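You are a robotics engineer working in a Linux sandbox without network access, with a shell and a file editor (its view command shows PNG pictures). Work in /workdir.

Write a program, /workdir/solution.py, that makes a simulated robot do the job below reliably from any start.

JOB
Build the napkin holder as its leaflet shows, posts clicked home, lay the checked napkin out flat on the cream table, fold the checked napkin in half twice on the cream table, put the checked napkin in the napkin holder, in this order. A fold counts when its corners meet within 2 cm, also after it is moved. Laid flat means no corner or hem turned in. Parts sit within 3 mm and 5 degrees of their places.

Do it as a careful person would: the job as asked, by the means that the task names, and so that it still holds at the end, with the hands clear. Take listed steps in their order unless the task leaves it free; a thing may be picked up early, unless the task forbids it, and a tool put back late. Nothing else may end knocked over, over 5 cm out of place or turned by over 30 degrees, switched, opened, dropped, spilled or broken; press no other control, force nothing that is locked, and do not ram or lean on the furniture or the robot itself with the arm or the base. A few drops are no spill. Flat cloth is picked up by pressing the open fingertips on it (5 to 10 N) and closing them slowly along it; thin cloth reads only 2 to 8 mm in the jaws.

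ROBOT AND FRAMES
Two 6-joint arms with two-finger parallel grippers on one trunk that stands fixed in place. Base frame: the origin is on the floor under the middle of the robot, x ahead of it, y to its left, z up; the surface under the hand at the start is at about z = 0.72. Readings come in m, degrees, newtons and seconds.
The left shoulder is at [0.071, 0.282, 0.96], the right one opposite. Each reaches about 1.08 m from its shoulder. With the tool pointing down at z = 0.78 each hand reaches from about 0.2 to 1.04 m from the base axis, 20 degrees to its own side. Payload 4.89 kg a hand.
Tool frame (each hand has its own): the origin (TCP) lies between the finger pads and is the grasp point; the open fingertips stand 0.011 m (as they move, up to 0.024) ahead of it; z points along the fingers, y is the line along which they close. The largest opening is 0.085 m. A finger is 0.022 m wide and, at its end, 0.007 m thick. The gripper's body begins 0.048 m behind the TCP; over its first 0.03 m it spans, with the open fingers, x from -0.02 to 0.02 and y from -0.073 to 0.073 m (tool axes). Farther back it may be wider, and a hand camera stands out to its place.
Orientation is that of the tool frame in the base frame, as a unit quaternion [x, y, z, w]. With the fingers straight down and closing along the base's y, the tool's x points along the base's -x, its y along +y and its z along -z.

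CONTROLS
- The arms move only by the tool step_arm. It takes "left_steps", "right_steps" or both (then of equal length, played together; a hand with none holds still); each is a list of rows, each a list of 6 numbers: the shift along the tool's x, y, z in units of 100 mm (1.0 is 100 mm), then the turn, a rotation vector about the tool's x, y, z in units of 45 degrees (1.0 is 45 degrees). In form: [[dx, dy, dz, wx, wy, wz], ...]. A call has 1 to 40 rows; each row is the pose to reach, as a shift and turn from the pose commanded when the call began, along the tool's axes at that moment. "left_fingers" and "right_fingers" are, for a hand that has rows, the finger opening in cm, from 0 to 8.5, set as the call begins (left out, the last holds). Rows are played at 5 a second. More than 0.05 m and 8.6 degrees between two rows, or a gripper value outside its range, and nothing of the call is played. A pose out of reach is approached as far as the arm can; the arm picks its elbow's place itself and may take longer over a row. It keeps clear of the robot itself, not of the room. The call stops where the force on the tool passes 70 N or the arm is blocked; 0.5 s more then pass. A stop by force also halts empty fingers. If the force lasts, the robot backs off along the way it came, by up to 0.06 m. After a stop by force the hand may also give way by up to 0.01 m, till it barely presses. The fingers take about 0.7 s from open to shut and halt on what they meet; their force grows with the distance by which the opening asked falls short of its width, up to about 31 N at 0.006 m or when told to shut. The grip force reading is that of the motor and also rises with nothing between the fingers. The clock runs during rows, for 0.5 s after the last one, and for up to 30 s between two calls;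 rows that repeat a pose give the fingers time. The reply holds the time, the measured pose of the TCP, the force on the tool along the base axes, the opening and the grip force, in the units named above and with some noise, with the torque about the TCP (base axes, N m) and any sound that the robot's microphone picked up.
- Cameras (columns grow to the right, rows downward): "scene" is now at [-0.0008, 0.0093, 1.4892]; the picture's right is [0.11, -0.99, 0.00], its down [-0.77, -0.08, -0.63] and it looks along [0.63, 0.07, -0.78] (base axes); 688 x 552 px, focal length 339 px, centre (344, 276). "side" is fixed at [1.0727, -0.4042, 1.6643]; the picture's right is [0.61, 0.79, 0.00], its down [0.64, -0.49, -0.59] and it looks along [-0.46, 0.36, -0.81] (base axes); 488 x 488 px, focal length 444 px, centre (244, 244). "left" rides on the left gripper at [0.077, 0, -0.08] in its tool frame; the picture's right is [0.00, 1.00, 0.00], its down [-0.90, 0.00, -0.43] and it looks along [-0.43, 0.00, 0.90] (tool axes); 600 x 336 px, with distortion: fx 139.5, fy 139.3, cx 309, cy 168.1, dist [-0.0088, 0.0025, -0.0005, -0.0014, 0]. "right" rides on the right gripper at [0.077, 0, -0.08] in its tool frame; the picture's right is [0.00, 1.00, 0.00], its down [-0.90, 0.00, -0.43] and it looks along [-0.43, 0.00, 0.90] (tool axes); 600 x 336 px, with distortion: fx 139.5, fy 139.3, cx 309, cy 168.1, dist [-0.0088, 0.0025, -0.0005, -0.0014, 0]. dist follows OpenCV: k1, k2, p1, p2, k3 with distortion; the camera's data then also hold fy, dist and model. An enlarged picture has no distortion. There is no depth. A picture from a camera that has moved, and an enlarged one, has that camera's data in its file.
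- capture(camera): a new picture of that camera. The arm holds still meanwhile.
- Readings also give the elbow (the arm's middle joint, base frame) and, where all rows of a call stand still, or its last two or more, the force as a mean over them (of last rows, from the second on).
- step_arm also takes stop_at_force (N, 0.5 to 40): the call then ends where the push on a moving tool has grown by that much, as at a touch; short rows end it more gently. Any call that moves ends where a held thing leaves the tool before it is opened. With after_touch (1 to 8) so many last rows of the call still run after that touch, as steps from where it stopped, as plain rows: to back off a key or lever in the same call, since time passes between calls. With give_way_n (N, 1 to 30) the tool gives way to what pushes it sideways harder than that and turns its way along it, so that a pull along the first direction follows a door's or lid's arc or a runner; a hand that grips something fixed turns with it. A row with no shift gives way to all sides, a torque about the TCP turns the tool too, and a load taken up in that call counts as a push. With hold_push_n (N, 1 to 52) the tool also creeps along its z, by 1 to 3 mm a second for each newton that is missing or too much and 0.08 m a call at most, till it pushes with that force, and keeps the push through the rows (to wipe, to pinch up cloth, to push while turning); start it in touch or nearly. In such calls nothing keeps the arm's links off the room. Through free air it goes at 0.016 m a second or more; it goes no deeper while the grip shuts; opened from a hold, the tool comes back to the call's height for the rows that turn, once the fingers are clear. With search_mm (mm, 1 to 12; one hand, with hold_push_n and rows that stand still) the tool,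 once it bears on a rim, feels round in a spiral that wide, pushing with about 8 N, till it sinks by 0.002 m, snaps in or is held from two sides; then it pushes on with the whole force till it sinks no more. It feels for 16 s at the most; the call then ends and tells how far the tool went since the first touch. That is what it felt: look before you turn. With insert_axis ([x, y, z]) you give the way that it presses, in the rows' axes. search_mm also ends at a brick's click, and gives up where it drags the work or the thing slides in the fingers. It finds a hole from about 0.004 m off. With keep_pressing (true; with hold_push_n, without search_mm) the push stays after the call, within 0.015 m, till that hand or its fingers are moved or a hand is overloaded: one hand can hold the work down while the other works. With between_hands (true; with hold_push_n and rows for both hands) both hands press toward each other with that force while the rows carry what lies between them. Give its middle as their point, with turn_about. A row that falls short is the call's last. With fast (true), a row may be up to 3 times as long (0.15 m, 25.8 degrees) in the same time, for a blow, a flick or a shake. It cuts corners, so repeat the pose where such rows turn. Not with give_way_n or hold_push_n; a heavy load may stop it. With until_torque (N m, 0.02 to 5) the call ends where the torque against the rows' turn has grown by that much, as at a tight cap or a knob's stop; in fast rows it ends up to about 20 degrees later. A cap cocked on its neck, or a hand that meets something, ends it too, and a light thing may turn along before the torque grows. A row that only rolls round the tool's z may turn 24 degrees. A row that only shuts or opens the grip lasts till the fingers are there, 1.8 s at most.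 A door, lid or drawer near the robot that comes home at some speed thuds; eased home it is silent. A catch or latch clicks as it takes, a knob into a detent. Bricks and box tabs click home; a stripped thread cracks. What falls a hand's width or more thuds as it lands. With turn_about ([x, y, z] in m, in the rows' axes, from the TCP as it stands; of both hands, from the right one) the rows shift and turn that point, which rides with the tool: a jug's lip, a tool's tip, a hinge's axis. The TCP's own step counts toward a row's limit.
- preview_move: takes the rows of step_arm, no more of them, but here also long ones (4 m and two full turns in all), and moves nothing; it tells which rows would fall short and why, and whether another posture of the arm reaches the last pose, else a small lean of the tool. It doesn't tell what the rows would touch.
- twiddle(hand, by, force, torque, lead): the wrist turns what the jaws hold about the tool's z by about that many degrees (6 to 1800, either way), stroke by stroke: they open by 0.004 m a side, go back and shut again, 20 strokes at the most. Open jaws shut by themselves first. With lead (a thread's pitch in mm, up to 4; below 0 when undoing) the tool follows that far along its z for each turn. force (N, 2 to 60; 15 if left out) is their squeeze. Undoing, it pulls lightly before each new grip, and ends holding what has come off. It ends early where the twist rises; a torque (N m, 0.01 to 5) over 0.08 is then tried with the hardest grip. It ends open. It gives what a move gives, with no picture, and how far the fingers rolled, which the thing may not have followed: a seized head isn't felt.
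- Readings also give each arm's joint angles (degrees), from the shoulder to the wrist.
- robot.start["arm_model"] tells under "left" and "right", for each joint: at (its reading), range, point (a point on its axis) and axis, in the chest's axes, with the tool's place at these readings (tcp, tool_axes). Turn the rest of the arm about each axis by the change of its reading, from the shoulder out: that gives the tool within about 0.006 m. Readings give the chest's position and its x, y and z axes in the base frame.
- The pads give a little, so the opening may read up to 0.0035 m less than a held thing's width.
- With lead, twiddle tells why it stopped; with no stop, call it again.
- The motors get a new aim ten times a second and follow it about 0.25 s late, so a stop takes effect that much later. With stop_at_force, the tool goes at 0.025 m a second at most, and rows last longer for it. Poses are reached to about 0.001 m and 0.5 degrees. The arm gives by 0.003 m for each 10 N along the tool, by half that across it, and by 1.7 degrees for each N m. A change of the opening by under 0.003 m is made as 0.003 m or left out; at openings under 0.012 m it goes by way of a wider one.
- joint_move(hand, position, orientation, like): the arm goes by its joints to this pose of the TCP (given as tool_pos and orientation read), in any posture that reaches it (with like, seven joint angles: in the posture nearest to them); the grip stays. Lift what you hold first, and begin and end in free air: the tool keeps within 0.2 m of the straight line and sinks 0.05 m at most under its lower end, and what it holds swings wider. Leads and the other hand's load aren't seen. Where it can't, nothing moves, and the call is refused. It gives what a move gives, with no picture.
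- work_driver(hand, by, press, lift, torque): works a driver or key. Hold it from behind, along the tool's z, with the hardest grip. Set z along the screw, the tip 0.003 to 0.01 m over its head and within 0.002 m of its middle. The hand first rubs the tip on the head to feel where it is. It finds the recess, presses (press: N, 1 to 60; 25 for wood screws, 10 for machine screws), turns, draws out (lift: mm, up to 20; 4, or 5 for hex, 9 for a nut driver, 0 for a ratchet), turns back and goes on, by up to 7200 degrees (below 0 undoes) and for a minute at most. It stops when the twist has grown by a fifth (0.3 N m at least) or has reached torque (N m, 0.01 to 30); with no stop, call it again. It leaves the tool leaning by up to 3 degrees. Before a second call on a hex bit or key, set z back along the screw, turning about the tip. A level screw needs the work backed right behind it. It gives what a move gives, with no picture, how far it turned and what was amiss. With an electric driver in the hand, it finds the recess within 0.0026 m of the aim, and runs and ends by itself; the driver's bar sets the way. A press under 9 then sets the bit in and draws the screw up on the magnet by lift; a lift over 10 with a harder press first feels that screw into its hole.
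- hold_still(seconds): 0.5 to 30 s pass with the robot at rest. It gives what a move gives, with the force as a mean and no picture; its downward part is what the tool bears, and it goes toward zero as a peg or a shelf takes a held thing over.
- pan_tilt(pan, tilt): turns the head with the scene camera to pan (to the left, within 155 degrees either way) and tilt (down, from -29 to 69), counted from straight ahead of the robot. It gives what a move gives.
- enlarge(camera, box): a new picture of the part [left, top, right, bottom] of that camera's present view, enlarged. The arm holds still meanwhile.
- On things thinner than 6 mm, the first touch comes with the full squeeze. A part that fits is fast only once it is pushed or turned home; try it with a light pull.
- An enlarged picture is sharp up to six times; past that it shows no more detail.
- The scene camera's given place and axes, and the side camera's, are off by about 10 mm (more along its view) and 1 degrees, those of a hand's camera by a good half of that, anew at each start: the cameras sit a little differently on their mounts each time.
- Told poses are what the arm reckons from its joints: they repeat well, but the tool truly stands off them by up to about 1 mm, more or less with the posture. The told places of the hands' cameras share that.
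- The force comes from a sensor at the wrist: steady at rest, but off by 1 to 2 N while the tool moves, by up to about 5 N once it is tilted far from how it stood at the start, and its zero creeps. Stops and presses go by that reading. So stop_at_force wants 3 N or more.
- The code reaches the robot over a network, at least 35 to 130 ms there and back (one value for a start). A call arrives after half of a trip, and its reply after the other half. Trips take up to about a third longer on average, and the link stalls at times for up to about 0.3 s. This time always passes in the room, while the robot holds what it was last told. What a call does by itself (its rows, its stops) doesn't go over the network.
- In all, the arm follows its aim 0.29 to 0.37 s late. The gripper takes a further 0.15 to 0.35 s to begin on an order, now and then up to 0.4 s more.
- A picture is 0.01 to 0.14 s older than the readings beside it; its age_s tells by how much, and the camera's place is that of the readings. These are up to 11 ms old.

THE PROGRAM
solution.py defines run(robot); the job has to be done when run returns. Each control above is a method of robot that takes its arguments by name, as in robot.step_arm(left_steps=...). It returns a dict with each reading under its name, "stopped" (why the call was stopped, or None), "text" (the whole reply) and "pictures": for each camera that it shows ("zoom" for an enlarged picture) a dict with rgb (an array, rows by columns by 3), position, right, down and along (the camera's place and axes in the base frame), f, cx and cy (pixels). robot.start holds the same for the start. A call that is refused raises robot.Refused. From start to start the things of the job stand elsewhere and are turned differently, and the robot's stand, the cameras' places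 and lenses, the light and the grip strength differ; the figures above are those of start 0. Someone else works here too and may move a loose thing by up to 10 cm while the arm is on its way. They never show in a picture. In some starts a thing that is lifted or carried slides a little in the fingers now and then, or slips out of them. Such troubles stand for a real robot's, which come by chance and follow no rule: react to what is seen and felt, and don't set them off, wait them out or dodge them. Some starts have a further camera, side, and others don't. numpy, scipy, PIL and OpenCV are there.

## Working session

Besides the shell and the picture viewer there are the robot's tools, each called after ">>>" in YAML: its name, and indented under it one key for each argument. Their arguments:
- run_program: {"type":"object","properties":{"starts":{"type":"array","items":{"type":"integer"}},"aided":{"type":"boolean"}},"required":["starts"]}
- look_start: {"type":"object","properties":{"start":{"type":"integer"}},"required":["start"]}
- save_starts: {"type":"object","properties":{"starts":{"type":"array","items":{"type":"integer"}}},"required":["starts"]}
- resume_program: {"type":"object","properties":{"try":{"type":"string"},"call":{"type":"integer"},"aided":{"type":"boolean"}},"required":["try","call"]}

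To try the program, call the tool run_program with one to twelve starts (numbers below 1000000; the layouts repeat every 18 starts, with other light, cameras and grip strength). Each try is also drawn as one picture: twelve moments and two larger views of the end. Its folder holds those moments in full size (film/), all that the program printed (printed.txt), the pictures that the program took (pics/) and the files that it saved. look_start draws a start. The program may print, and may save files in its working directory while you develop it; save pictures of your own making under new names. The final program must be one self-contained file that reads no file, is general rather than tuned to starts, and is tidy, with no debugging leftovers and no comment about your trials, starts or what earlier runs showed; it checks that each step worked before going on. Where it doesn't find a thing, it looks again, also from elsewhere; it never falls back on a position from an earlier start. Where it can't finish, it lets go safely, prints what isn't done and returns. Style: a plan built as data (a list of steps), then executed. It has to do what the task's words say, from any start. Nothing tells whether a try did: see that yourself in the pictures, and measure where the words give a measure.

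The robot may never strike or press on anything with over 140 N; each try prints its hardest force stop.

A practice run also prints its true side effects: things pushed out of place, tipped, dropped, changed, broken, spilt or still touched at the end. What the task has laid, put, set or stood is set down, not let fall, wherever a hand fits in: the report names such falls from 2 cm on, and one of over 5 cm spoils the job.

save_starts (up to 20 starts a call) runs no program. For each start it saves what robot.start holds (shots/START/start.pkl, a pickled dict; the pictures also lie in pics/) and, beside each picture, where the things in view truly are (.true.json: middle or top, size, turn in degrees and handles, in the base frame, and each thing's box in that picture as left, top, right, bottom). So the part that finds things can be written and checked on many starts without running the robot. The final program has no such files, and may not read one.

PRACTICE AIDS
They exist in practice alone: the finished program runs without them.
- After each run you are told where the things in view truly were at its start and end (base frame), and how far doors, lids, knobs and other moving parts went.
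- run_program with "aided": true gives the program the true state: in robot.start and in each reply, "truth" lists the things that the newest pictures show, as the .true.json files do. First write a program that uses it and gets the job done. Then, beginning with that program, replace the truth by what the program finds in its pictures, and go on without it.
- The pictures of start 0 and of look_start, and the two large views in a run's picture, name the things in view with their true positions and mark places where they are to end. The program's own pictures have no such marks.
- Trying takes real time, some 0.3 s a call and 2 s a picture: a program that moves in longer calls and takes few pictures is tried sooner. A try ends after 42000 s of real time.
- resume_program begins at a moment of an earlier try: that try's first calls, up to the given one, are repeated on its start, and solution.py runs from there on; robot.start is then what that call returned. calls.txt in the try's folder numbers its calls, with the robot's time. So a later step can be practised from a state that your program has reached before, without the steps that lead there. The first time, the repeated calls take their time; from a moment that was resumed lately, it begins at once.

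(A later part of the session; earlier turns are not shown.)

>>> run_program:
  starts: [54,55,56,57,58,59,60,61,63,64,65,70]
  aided: true

```text
start 54: the program ran to its end; ended at 812 s after 413 calls; force stops 0; side effects: none; picture: runs/059_start54/film.png
truly, at the start (base frame, m): oak slat middle [0.523, 0.045, 0.736], turned -90.0 degrees; oak slat middle [0.489, 0.169, 0.736], turned 90.0 degrees; oak slat middle [0.637, -0.116, 0.736], turned 5.0 degrees; oak slat middle [0.701, -0.163, 0.736], turned 0.0 degrees; grooved post middle [0.59, -0.237, 0.735], turned -113.0 degrees; grooved post middle [0.461, -0.015, 0.735], turned 156.0 degrees; grooved post middle [0.803, -0.245, 0.735], turned -52.0 degrees; grooved post middle [0.522, -0.323, 0.735], turned 99.0 degrees; checked napkin middle [0.646, 0.419, 0.742], its own corners [[0.589, 0.449, 0.721], [0.632, 0.322, 0.725], [0.679, 0.314, 0.747], [0.668, 0.551, 0.721]], 24% lying open; cream table top [0.785, -0.27, 0.72], turned -90.0 degrees; napkin holder top [0.671, 0.046, 0.732], turned 89.0 degrees; napkin holder middle [0.671, 0.046, 0.73], turned 89.0 degrees
truly, at the end (base frame, m): oak slat middle [0.645, -0.256, 0.76], turned 179.0 degrees; oak slat middle [0.642, -0.476, 0.76], turned 179.0 degrees; oak slat middle [0.533, -0.364, 0.76], turned -91.0 degrees; oak slat middle [0.753, -0.367, 0.76], turned 89.0 degrees; grooved post middle [0.532, -0.475, 0.756], turned 0.0 degrees; grooved post middle [0.752, -0.477, 0.756], turned -90.0 degrees; grooved post middle [0.754, -0.257, 0.756], turned -90.0 degrees; grooved post middle [0.534, -0.255, 0.756], turned 180.0 degrees; checked napkin middle [0.636, 0.02, 0.737], its own corners [[0.66, -0.009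, 0.72], [0.675, 0.008, 0.744], [0.727, 0.099, 0.722], [0.648, -0.16, 0.738]], 23% lying open; cream table top [0.785, -0.27, 0.72], turned -90.0 degrees; napkin holder top [0.643, -0.366, 0.732], turned 89.0 degrees
click the near left post home: the fingers did not shut on the part
TIME UP in lay the napkin out flat

start 55: the program ran to its end; ended at 890 s after 424 calls; force stops 0; side effects: none; picture: runs/059_start55/film.png
truly, at the start (base frame, m): oak slat middle [0.624, 0.128, 0.736], turned -92.0 degrees; oak slat middle [0.575, 0.074, 0.736], turned 81.0 degrees; oak slat middle [0.854, -0.114, 0.736], turned -4.0 degrees; oak slat middle [0.815, -0.181, 0.736], turned 6.0 degrees; grooved post middle [0.653, -0.322, 0.735], turned -180.0 degrees; grooved post middle [0.756, -0.276, 0.735], turned 151.0 degrees; grooved post middle [0.658, -0.221, 0.735], turned -149.0 degrees; grooved post middle [0.637, -0.134, 0.735], turned 92.0 degrees; checked napkin middle [0.812, 0.461, 0.741], its own corners [[0.74, 0.455, 0.721], [0.833, 0.373, 0.721], [0.902, 0.505, 0.745], [0.774, 0.589, 0.722]], 23% lying open; cream table top [0.885, -0.27, 0.72], turned -90.0 degrees; napkin holder top [0.79, 0.045, 0.732], turned -90.0 degrees; napkin holder middle [0.79, 0.045, 0.73], turned -90.0 degrees
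truly, at the end (base frame, m): oak slat middle [0.762, -0.285, 0.76], turned 179.0 degrees; oak slat middle [0.757, -0.506, 0.76], turned 179.0 degrees; oak slat middle [0.651, -0.393, 0.76], turned -91.0 degrees; oak slat middle [0.87, -0.397, 0.76], turned -91.0 degrees; grooved post middle [0.648, -0.503, 0.756], turned -91.0 degrees; grooved post middle [0.653, -0.283, 0.756], turned 178.0 degrees; grooved post middle [0.868, -0.508, 0.756], turned -91.0 degrees; grooved post middle [0.873, -0.288, 0.756], turned 179.0 degrees; checked napkin middle [0.782, -0.033, 0.726], its own corners [[0.835, -0.115, 0.72], [0.575, -0.133, 0.738], [0.891, -0.122, 0.722], [0.892, 0.175, 0.727]], 45% lying open; cream table top [0.885, -0.27, 0.72], turned -90.0 degrees; napkin holder top [0.76, -0.395, 0.732], turned -91.0 degrees
truly, parts that move: left front window handle turns from 0 (shut) to 90 (open) degrees: 0 at the start, 0 to 0 on the way, 0 at the end
click the near left post home: the right hand did not get there: stopped in row 12 (right hand): the held thing left the tool; the commanded pose is now the measured one
TIME UP in lay the napkin out flat

start 56: the program ran to its end; ended at 56 s after 40 calls; force stops 0; side effects: none; picture: runs/059_start56/film.png
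truly, at the start (base frame, m): oak slat middle [0.673, 0.055, 0.736], turned -97.0 degrees; oak slat middle [0.618, -0.005, 0.736], turned -94.0 degrees; oak slat middle [0.863, -0.12, 0.736], turned 0.0 degrees; oak slat middle [0.962, -0.248, 0.736], turned 127.0 degrees; grooved post middle [0.741, -0.319, 0.735], turned 112.0 degrees; grooved post middle [0.656, -0.28, 0.735], turned -30.0 degrees; grooved post middle [0.768, -0.171, 0.735], turned 94.0 degrees; grooved post middle [0.853, -0.263, 0.735], turned 158.0 degrees; checked napkin middle [0.893, 0.466, 0.739], its own corners [[0.841, 0.461, 0.738], [0.896, 0.364, 0.723], [0.904, 0.504, 0.756], [0.843, 0.587, 0.721]], 22% lying open; cream table top [0.935, -0.27, 0.72], turned -90.0 degrees; napkin holder top [0.84, 0.045, 0.732], turned -90.0 degrees
truly, at the end (base frame, m): oak slat middle [0.673, 0.055, 0.736], turned -97.0 degrees; oak slat middle [0.618, -0.005, 0.736], turned -94.0 degrees; oak slat middle [0.863, -0.12, 0.736], turned 0.0 degrees; oak slat middle [0.962, -0.248, 0.736], turned 127.0 degrees; grooved post middle [0.741, -0.319, 0.735], turned 112.0 degrees; grooved post middle [0.656, -0.28, 0.735], turned -30.0 degrees; grooved post middle [0.768, -0.171, 0.735], turned 94.0 degrees; grooved post middle [0.853, -0.263, 0.735], turned 158.0 degrees; checked napkin middle [0.893, 0.466, 0.739], its own corners [[0.841, 0.461, 0.738], [0.896, 0.364, 0.723], [0.904, 0.504, 0.756], [0.843, 0.587, 0.721]], 22% lying open; cream table top [0.935, -0.27, 0.72], turned -90.0 degrees; napkin holder top [0.84, 0.045, 0.732], turned -90.0 degrees
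find the base and its parts: the base does not show
find the base and its parts: the base does not show
find the base and its parts: the base does not show
Not done: find the base and its parts; click the far left post home; click the far right post home; click the near left post home; click the near right post home; slide the left slat in; slide the right slat in; slide the near slat in; slide the far slat in; make room for the napkin; lay the napkin out flat; fold the napkin in half; fold the napkin in half again; put the napkin in the holder; take the hands away

start 57: the program ran to its end; ended at 778 s after 416 calls; force stops 0; side effects: none; picture: runs/059_start57/film.png
truly, at the start (base frame, m): oak slat middle [0.52, 0.038, 0.736], turned -88.0 degrees; oak slat middle [0.467, -0.039, 0.736], turned -101.0 degrees; oak slat middle [0.723, -0.295, 0.736], turned -153.0 degrees; oak slat middle [0.69, -0.176, 0.736], turned -1.0 degrees; grooved post middle [0.613, -0.126, 0.735], turned -56.0 degrees; grooved post middle [0.586, -0.239, 0.735], turned 72.0 degrees; grooved post middle [0.498, -0.293, 0.735], turned -146.0 degrees; grooved post middle [0.499, -0.213, 0.735], turned 42.0 degrees; checked napkin middle [0.726, 0.488, 0.744], its own corners [[0.679, 0.533, 0.721], [0.729, 0.402, 0.727], [0.807, 0.538, 0.731], [0.717, 0.624, 0.721]], 21% lying open; cream table top [0.785, -0.27, 0.72], turned -90.0 degrees; napkin holder top [0.69, 0.045, 0.732], turned -90.0 degrees; napkin holder leaflet middle [0.936, -0.062, 0.853], turned -89.0 degrees; napkin holder middle [0.69, 0.045, 0.73], turned -90.0 degrees
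truly, at the end (base frame, m): oak slat middle [0.662, -0.268, 0.76], turned 180.0 degrees; oak slat middle [0.661, -0.489, 0.76], turned 0.0 degrees; oak slat middle [0.772, -0.378, 0.76], turned 90.0 degrees; oak slat middle [0.552, -0.377, 0.76], turned -90.0 degrees; grooved post middle [0.551, -0.487, 0.756], turned -1.0 degrees; grooved post middle [0.553, -0.267, 0.756], turned 180.0 degrees; grooved post middle [0.771, -0.489, 0.756], turned -91.0 degrees; grooved post middle [0.773, -0.269, 0.756], turned 180.0 degrees; checked napkin middle [0.651, 0.002, 0.727], its own corners [[0.563, -0.141, 0.722], [0.761, -0.038, 0.721], [0.788, 0.068, 0.721], [0.478, 0.058, 0.721]], 44% lying open; cream table top [0.785, -0.27, 0.72], turned -90.0 degrees; napkin holder top [0.662, -0.378, 0.732], turned -90.0 degrees; napkin holder leaflet middle [0.936, -0.062, 0.853], turned -89.0 degrees
slide the far slat in: the right hand did not get there: stopped in row 7 (right hand): the held thing left the tool; the commanded pose is now the measured one
lay the napkin out flat: the left hand did not get there: None
lay the napkin out flat: the left hand did not get there: None
Not done: lay the napkin out flat; fold the napkin in half; fold the napkin in half again; put the napkin in the holder; take the hands away

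start 58: the program ran to its end; ended at 860 s after 457 calls; force stops 0; side effects: none; picture: runs/059_start58/film.png
truly, at the start (base frame, m): oak slat middle [0.427, -0.317, 0.736], turned -87.0 degrees; oak slat middle [0.388, -0.315, 0.736], turned -93.0 degrees; oak slat middle [0.605, -0.526, 0.736], turned 5.0 degrees; oak slat middle [0.613, -0.565, 0.736], turned 0.0 degrees; grooved post middle [0.5, -0.647, 0.735], turned 38.0 degrees; grooved post middle [0.418, -0.613, 0.735], turned -121.0 degrees; grooved post middle [0.614, -0.704, 0.735], turned 95.0 degrees; grooved post middle [0.608, -0.634, 0.735], turned 73.0 degrees; checked napkin middle [0.578, 0.047, 0.739], its own corners [[0.524, 0.048, 0.728], [0.571, -0.053, 0.723], [0.582, 0.127, 0.744], [0.543, 0.164, 0.721]], 19% lying open; cream table top [0.685, -0.67, 0.72], turned -90.0 degrees; napkin holder top [0.59, -0.355, 0.732], turned -90.0 degrees; napkin holder middle [0.59, -0.355, 0.73], turned -90.0 degrees
truly, at the end (base frame, m): oak slat middle [0.589, -0.265, 0.76], turned -1.0 degrees; oak slat middle [0.585, -0.486, 0.76], turned -1.0 degrees; oak slat middle [0.478, -0.374, 0.76], turned -91.0 degrees; oak slat middle [0.697, -0.377, 0.76], turned 89.0 degrees; grooved post middle [0.699, -0.267, 0.756], turned 179.0 degrees; grooved post middle [0.476, -0.484, 0.756], turned -92.0 degrees; grooved post middle [0.479, -0.264, 0.756], turned -1.0 degrees; grooved post middle [0.696, -0.487, 0.756], turned -92.0 degrees; checked napkin middle [0.638, 0.165, 0.723], its own corners [[0.47, 0.277, 0.721], [0.492, 0.002, 0.729], [0.805, 0.062, 0.722], [0.792, 0.282, 0.724]], 78% lying open; cream table top [0.685, -0.67, 0.72], turned -90.0 degrees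; napkin holder top [0.587, -0.376, 0.732], turned -91.0 degrees; shutter rail middle [0.625, 0.46, 0.816], turned -90.0 degrees
TIME UP in lay the napkin out flat

start 59: the program ran to its end; ended at 840 s after 435 calls; force stops 0; side effects: none; picture: runs/059_start59/film.png
truly, at the start (base frame, m): oak slat middle [0.565, 0.049, 0.736], turned 100.0 degrees; oak slat middle [0.513, 0.091, 0.736], turned 92.0 degrees; oak slat middle [0.76, -0.168, 0.736], turned -1.0 degrees; oak slat middle [0.741, -0.333, 0.736], turned 24.0 degrees; grooved post middle [0.692, -0.234, 0.735], turned -124.0 degrees; grooved post middle [0.82, -0.245, 0.735], turned -137.0 degrees; grooved post middle [0.587, -0.37, 0.735], turned 37.0 degrees; grooved post middle [0.621, -0.243, 0.735], turned 160.0 degrees; checked napkin middle [0.696, 0.369, 0.741], its own corners [[0.641, 0.382, 0.738], [0.721, 0.276, 0.722], [0.649, 0.333, 0.761], [0.615, 0.483, 0.721]], 19% lying open; cream table top [0.835, -0.32, 0.72], turned -90.0 degrees; napkin holder top [0.74, -0.005, 0.732], turned -90.0 degrees; napkin holder middle [0.74, -0.005, 0.73], turned -90.0 degrees
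truly, at the end (base frame, m): oak slat middle [0.708, -0.292, 0.76], turned -179.0 degrees; oak slat middle [0.712, -0.512, 0.76], turned -179.0 degrees; oak slat middle [0.601, -0.404, 0.76], turned -89.0 degrees; oak slat middle [0.82, -0.399, 0.76], turned 91.0 degrees; grooved post middle [0.599, -0.294, 0.756], turned -178.0 degrees; grooved post middle [0.603, -0.514, 0.756], turned 92.0 degrees; grooved post middle [0.819, -0.29, 0.756], turned -179.0 degrees; grooved post middle [0.823, -0.51, 0.756], turned -179.0 degrees; checked napkin middle [0.706, -0.399, 0.736], its own corners [[0.629, -0.323, 0.733], [0.626, -0.325, 0.733], [0.635, -0.309, 0.736], [0.62, -0.32, 0.736]], 27% lying open; cream table top [0.835, -0.32, 0.72], turned -90.0 degrees; napkin holder top [0.711, -0.402, 0.732], turned -89.0 degrees; brass hinge middle [0.622, 0.81, 0.769], turned -90.0 degrees
Done. 2768

start 60: the program ran to its end; ended at 319 s after 219 calls; force stops 0; side effects: none; picture: runs/059_start60/film.png
truly, at the start (base frame, m): oak slat middle [0.463, -0.109, 0.736], turned -85.0 degrees; oak slat middle [0.417, -0.185, 0.736], turned -86.0 degrees; oak slat middle [0.662, -0.269, 0.736], turned 4.0 degrees; oak slat middle [0.663, -0.315, 0.736], turned 0.0 degrees; grooved post middle [0.491, -0.285, 0.735], turned -89.0 degrees; grooved post middle [0.452, -0.356, 0.735], turned 29.0 degrees; grooved post middle [0.591, -0.437, 0.735], turned -60.0 degrees; grooved post middle [0.675, -0.445, 0.735], turned -15.0 degrees; checked napkin middle [0.677, 0.295, 0.739], its own corners [[0.61, 0.307, 0.721], [0.7, 0.212, 0.721], [0.733, 0.374, 0.738], [0.628, 0.419, 0.721]], 23% lying open; cream table top [0.735, -0.42, 0.72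], turned -90.0 degrees; napkin holder top [0.64, -0.105, 0.732], turned -90.0 degrees; napkin holder leaflet middle [0.904, -0.429, 0.853], turned -84.0 degrees; napkin holder middle [0.64, -0.105, 0.73], turned -90.0 degrees
truly, at the end (base frame, m): oak slat middle [0.641, 0.005, 0.76], turned 0.0 degrees; oak slat middle [0.64, -0.215, 0.76], turned 0.0 degrees; oak slat middle [0.53, -0.104, 0.76], turned -90.0 degrees; oak slat middle [0.663, -0.344, 0.726], turned -2.0 degrees; grooved post middle [0.53, -0.215, 0.756], turned -1.0 degrees; grooved post middle [0.53, 0.005, 0.756], turned -179.0 degrees; grooved post middle [0.75, -0.215, 0.756], turned 90.0 degrees; grooved post middle [0.75, 0.005, 0.756], turned -89.0 degrees; checked napkin middle [0.677, 0.295, 0.739], its own corners [[0.61, 0.307, 0.721], [0.7, 0.212, 0.721], [0.733, 0.374, 0.738], [0.628, 0.419, 0.721]], 23% lying open; cream table top [0.735, -0.42, 0.72], turned -90.0 degrees; napkin holder top [0.64, -0.105, 0.732], turned -90.0 degrees; brass hinge middle [0.522, 0.79, 0.769], turned -90.0 degrees; brass hinge middle [0.522, 0.71, 0.769], turned -90.0 degrees; fittings block middle [0.55, 0.75, 0.74], turned -90.0 degrees; locking peg middle [0.578, 0.79, 0.751], turned -90.0 degrees; locking peg middle [0.578, 0.71, 0.751], turned -90.0 degrees
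slide the far slat in: the part has slipped in or out of the fingers
slide the far slat in: no part is in sight that a hand could bring there
slide the far slat in: no part is in sight that a hand could bring there
slide the far slat in: no part is in sight that a hand could bring there
slide the far slat in: no part is in sight that a hand could bring there
Not done: slide the far slat in; make room for the napkin; lay the napkin out flat; fold the napkin in half; fold the napkin in half again; put the napkin in the holder; take the hands away

start 61: the program ran to its end; ended at 838 s after 464 calls; force stops 0; side effects: none; picture: runs/059_start61/film.png
truly, at the start (base frame, m): oak slat middle [0.28, -0.111, 0.736], turned -94.0 degrees; oak slat middle [0.234, -0.118, 0.736], turned 96.0 degrees; oak slat middle [0.431, -0.274, 0.736], turned -1.0 degrees; oak slat middle [0.463, -0.315, 0.736], turned 0.0 degrees; grooved post middle [0.348, -0.465, 0.735], turned 113.0 degrees; grooved post middle [0.28, -0.339, 0.735], turned -110.0 degrees; grooved post middle [0.453, -0.394, 0.735], turned -45.0 degrees; grooved post middle [0.252, -0.271, 0.735], turned 173.0 degrees; checked napkin middle [0.447, 0.315, 0.741], its own corners [[0.399, 0.328, 0.722], [0.473, 0.229, 0.721], [0.462, 0.373, 0.746], [0.404, 0.431, 0.722]], 21% lying open; cream table top [0.535, -0.42, 0.72], turned -90.0 degrees; napkin holder top [0.44, -0.105, 0.732], turned -90.0 degrees; napkin holder leaflet middle [0.683, -0.355, 0.853], turned -91.0 degrees; napkin holder middle [0.44, -0.105, 0.73], turned -90.0 degrees
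truly, at the end (base frame, m): oak slat middle [0.414, -0.21, 0.76], turned 179.0 degrees; oak slat middle [0.304, -0.319, 0.76], turned -90.0 degrees; oak slat middle [0.411, -0.431, 0.76], turned 0.0 degrees; oak slat middle [0.523, -0.321, 0.76], turned 89.0 degrees; grooved post middle [0.524, -0.212, 0.756], turned 179.0 degrees; grooved post middle [0.304, -0.209, 0.756], turned 0.0 degrees; grooved post middle [0.522, -0.432, 0.756], turned 89.0 degrees; grooved post middle [0.302, -0.429, 0.756], turned 89.0 degrees; checked napkin middle [0.565, 0.376, 0.733], its own corners [[0.488, 0.275, 0.734], [0.541, 0.337, 0.721], [0.494, 0.273, 0.731], [0.588, 0.37, 0.725]], 20% lying open; cream table top [0.535, -0.42, 0.72], turned -90.0 degrees; napkin holder top [0.413, -0.32, 0.732], turned -91.0 degrees; child t-shirt middle [0.457, -0.85, 0.742], its own corners (two of the hem, then the upper outer ends) [[0.407, -0.873, 0.723], [0.461, -0.844, 0.722], [0.489, -0.912, 0.721], [0.413, -0.735, 0.722]], the middle of its top edge [0.502, -0.815, 0.722], 22% lying open
slide the left slat in: the part has slipped in or out of the fingers
slide the far slat in: the part does not go in
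TIME UP in lay the napkin out flat

start 63: the program ran to its end; ended at 808 s after 419 calls; force stops 0; side effects: none; picture: runs/059_start63/film.png
truly, at the start (base frame, m): oak slat middle [0.331, 0.16, 0.736], turned 90.0 degrees; oak slat middle [0.282, 0.166, 0.736], turned -102.0 degrees; oak slat middle [0.518, -0.016, 0.736], turned 4.0 degrees; oak slat middle [0.513, -0.129, 0.736], turned 29.0 degrees; grooved post middle [0.407, -0.273, 0.735], turned 31.0 degrees; grooved post middle [0.356, -0.192, 0.735], turned -154.0 degrees; grooved post middle [0.325, -0.008, 0.735], turned -26.0 degrees; grooved post middle [0.323, -0.083, 0.735], turned 136.0 degrees; checked napkin middle [0.484, 0.549, 0.739], its own corners [[0.437, 0.563, 0.731], [0.495, 0.455, 0.724], [0.521, 0.632, 0.739], [0.471, 0.677, 0.721]], 17% lying open; cream table top [0.585, -0.17, 0.72], turned -90.0 degrees; napkin holder top [0.49, 0.145, 0.732], turned -90.0 degrees; napkin holder leaflet middle [0.784, -0.056, 0.853], turned -81.0 degrees; napkin holder middle [0.49, 0.145, 0.73], turned -90.0 degrees
truly, at the end (base frame, m): oak slat middle [0.462, -0.193, 0.76], turned 0.0 degrees; oak slat middle [0.461, -0.413, 0.76], turned 180.0 degrees; oak slat middle [0.352, -0.302, 0.76], turned -90.0 degrees; oak slat middle [0.572, -0.302, 0.76], turned 90.0 degrees; grooved post middle [0.572, -0.193, 0.756], turned -178.0 degrees; grooved post middle [0.352, -0.413, 0.756], turned 1.0 degrees; grooved post middle [0.352, -0.193, 0.756], turned 0.0 degrees; grooved post middle [0.572, -0.413, 0.756], turned 90.0 degrees; checked napkin middle [0.469, 0.23, 0.734], its own corners [[0.488, 0.179, 0.722], [0.436, 0.05, 0.737], [0.517, 0.15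, 0.728], [0.458, 0.436, 0.721]], 37% lying open; cream table top [0.585, -0.17, 0.72], turned -90.0 degrees; napkin holder top [0.462, -0.303, 0.732], turned -90.0 degrees; child t-shirt middle [0.507, -0.6, 0.742], its own corners (two of the hem, then the upper outer ends) [[0.457, -0.623, 0.723], [0.511, -0.594, 0.722], [0.539, -0.662, 0.721], [0.463, -0.485, 0.722]], the middle of its top edge [0.552, -0.565, 0.722], 22% lying open; folded t-shirt middle [0.43, -0.985, 0.751], turned -89.0 degrees; folded t-shirt middle [0.44, -0.981, 0.73], turned -91.0 degrees
truly, parts that move: left front window handle turns from 0 (shut) to 90 (open) degrees: 0 at the start, 0 to 0 on the way, 0 at the end
click the far left post home: the fingers did not shut on the part
TIME UP in lay the napkin out flat

start 64: the program ran to its end; ended at 812 s after 416 calls; force stops 0; side effects: none; picture: runs/059_start64/film.png
truly, at the start (base frame, m): oak slat middle [0.68, -0.293, 0.736], turned -88.0 degrees; oak slat middle [0.626, -0.261, 0.736], turned -96.0 degrees; oak slat middle [0.819, -0.468, 0.736], turned -6.0 degrees; oak slat middle [0.829, -0.65, 0.736], turned -43.0 degrees; grooved post middle [0.691, -0.556, 0.735], turned -12.0 degrees; grooved post middle [0.809, -0.534, 0.735], turned -86.0 degrees; grooved post middle [0.64, -0.457, 0.735], turned 176.0 degrees; grooved post middle [0.655, -0.703, 0.735], turned 157.0 degrees; checked napkin middle [0.83, 0.104, 0.741], its own corners [[0.788, 0.104, 0.735], [0.884, 0.021, 0.722], [0.775, 0.104, 0.765], [0.743, 0.212, 0.721]], 16% lying open; cream table top [0.935, -0.62, 0.72], turned -90.0 degrees; napkin holder top [0.84, -0.305, 0.732], turned -90.0 degrees
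truly, at the end (base frame, m): oak slat middle [0.816, -0.304, 0.76], turned 0.0 degrees; oak slat middle [0.813, -0.525, 0.76], turned 0.0 degrees; oak slat middle [0.704, -0.413, 0.76], turned -90.0 degrees; oak slat middle [0.924, -0.415, 0.76], turned 90.0 degrees; grooved post middle [0.703, -0.524, 0.756], turned -91.0 degrees; grooved post middle [0.925, -0.305, 0.756], turned 180.0 degrees; grooved post middle [0.923, -0.525, 0.756], turned 180.0 degrees; grooved post middle [0.705, -0.304, 0.756], turned 88.0 degrees; checked napkin middle [0.781, 0.151, 0.731], its own corners [[0.751, 0.288, 0.721], [0.714, 0.044, 0.726], [0.737, 0.301, 0.747], [0.686, 0.129, 0.724]], 24% lying open; cream table top [0.935, -0.62, 0.72], turned -90.0 degrees; napkin holder top [0.814, -0.415, 0.732], turned -90.0 degrees
slide the far slat in: the part is no longer where it was
slide the far slat in: the part is no longer where it was
slide the far slat in: the part is no longer where it was
TIME UP in lay the napkin out flat

start 65: the program ran to its end; ended at 822 s after 415 calls; force stops 0; side effects: none; picture: runs/059_start65/film.png
truly, at the start (base frame, m): oak slat middle [0.658, -0.176, 0.736], turned -90.0 degrees; oak slat middle [0.62, -0.31, 0.736], turned -91.0 degrees; oak slat middle [0.843, -0.387, 0.736], turned 10.0 degrees; oak slat middle [0.838, -0.555, 0.736], turned -152.0 degrees; grooved post middle [0.665, -0.618, 0.735], turned -56.0 degrees; grooved post middle [0.702, -0.531, 0.735], turned 2.0 degrees; grooved post middle [0.791, -0.447, 0.744], turned -85.0 degrees; grooved post middle [0.692, -0.428, 0.735], turned 23.0 degrees; checked napkin middle [0.856, 0.144, 0.743], its own corners [[0.797, 0.176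, 0.723], [0.845, 0.055, 0.723], [0.957, 0.05, 0.721], [0.863, 0.279, 0.721]], 25% lying open; cream table top [0.935, -0.52, 0.72], turned -90.0 degrees; napkin holder top [0.84, -0.205, 0.732], turned -90.0 degrees
truly, at the end (base frame, m): oak slat middle [0.812, -0.307, 0.76], turned -1.0 degrees; oak slat middle [0.808, -0.527, 0.76], turned -1.0 degrees; oak slat middle [0.701, -0.415, 0.76], turned -91.0 degrees; oak slat middle [0.92, -0.419, 0.76], turned 89.0 degrees; grooved post middle [0.703, -0.305, 0.756], turned 89.0 degrees; grooved post middle [0.918, -0.529, 0.756], turned 177.0 degrees; grooved post middle [0.923, -0.309, 0.756], turned 179.0 degrees; grooved post middle [0.698, -0.525, 0.756], turned -91.0 degrees; checked napkin middle [0.712, -0.024, 0.726], its own corners [[0.629, -0.154, 0.73], [0.888, -0.138, 0.721], [0.624, -0.116, 0.724], [0.595, 0.155, 0.722]], 46% lying open; cream table top [0.935, -0.52, 0.72], turned -90.0 degrees; napkin holder top [0.81, -0.417, 0.732], turned -91.0 degrees
truly, parts that move: left front window handle turns from 0 (shut) to 90 (open) degrees: 0 at the start, 0 to 0 on the way, 0 at the end
click the near left post home: the fingers did not shut on the part
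TIME UP in lay the napkin out flat

start 70: the program ran to its end; ended at 815 s after 418 calls; force stops 0; side effects: none; picture: runs/059_start70/film.png
truly, at the start (base frame, m): oak slat middle [0.374, 0.002, 0.736], turned -88.0 degrees; oak slat middle [0.326, -0.004, 0.736], turned -81.0 degrees; oak slat middle [0.554, -0.183, 0.736], turned 1.0 degrees; oak slat middle [0.588, -0.219, 0.736], turned -2.0 degrees; grooved post middle [0.526, -0.322, 0.735], turned 172.0 degrees; grooved post middle [0.519, -0.401, 0.735], turned -72.0 degrees; grooved post middle [0.34, -0.162, 0.735], turned -143.0 degrees; grooved post middle [0.412, -0.275, 0.735], turned -113.0 degrees; checked napkin middle [0.569, 0.338, 0.741], its own corners [[0.516, 0.346, 0.734], [0.577, 0.25, 0.722], [0.649, 0.351, 0.721], [0.518, 0.461, 0.721]], 20% lying open; cream table top [0.635, -0.32, 0.72], turned -90.0 degrees; napkin holder top [0.54, -0.005, 0.732], turned -90.0 degrees; napkin holder leaflet middle [0.821, -0.305, 0.853], turned -93.0 degrees; napkin holder middle [0.54, -0.005, 0.73], turned -90.0 degrees
truly, at the end (base frame, m): oak slat middle [0.516, -0.125, 0.76], turned 179.0 degrees; oak slat middle [0.512, -0.345, 0.76], turned -1.0 degrees; oak slat middle [0.405, -0.233, 0.76], turned -91.0 degrees; oak slat middle [0.624, -0.236, 0.76], turned 89.0 degrees; grooved post middle [0.626, -0.127, 0.756], turned 178.0 degrees; grooved post middle [0.622, -0.347, 0.756], turned 89.0 degrees; grooved post middle [0.406, -0.123, 0.756], turned -1.0 degrees; grooved post middle [0.402, -0.343, 0.756], turned 88.0 degrees; checked napkin middle [0.645, 0.183, 0.724], its own corners [[0.519, 0.082, 0.721], [0.813, 0.037, 0.721], [0.789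, 0.301, 0.721], [0.532, 0.329, 0.721]], 76% lying open; cream table top [0.635, -0.32, 0.72], turned -90.0 degrees; napkin holder top [0.514, -0.235, 0.732], turned -91.0 degrees; child t-shirt middle [0.557, -0.75, 0.742], its own corners (two of the hem, then the upper outer ends) [[0.507, -0.773, 0.723], [0.561, -0.744, 0.722], [0.59, -0.812, 0.721], [0.513, -0.635, 0.722]], the middle of its top edge [0.602, -0.715, 0.722], 22% lying open; left front window handle middle [1.029, 0.092, 1.277], turned to 0.0 degrees (shut 0.0, open 90.0)
truly, parts that move: left front window handle turns from 0 (shut) to 90 (open) degrees: 0 at the start, 0 to 0 on the way, 0 at the end
TIME UP in lay the napkin out flat
```

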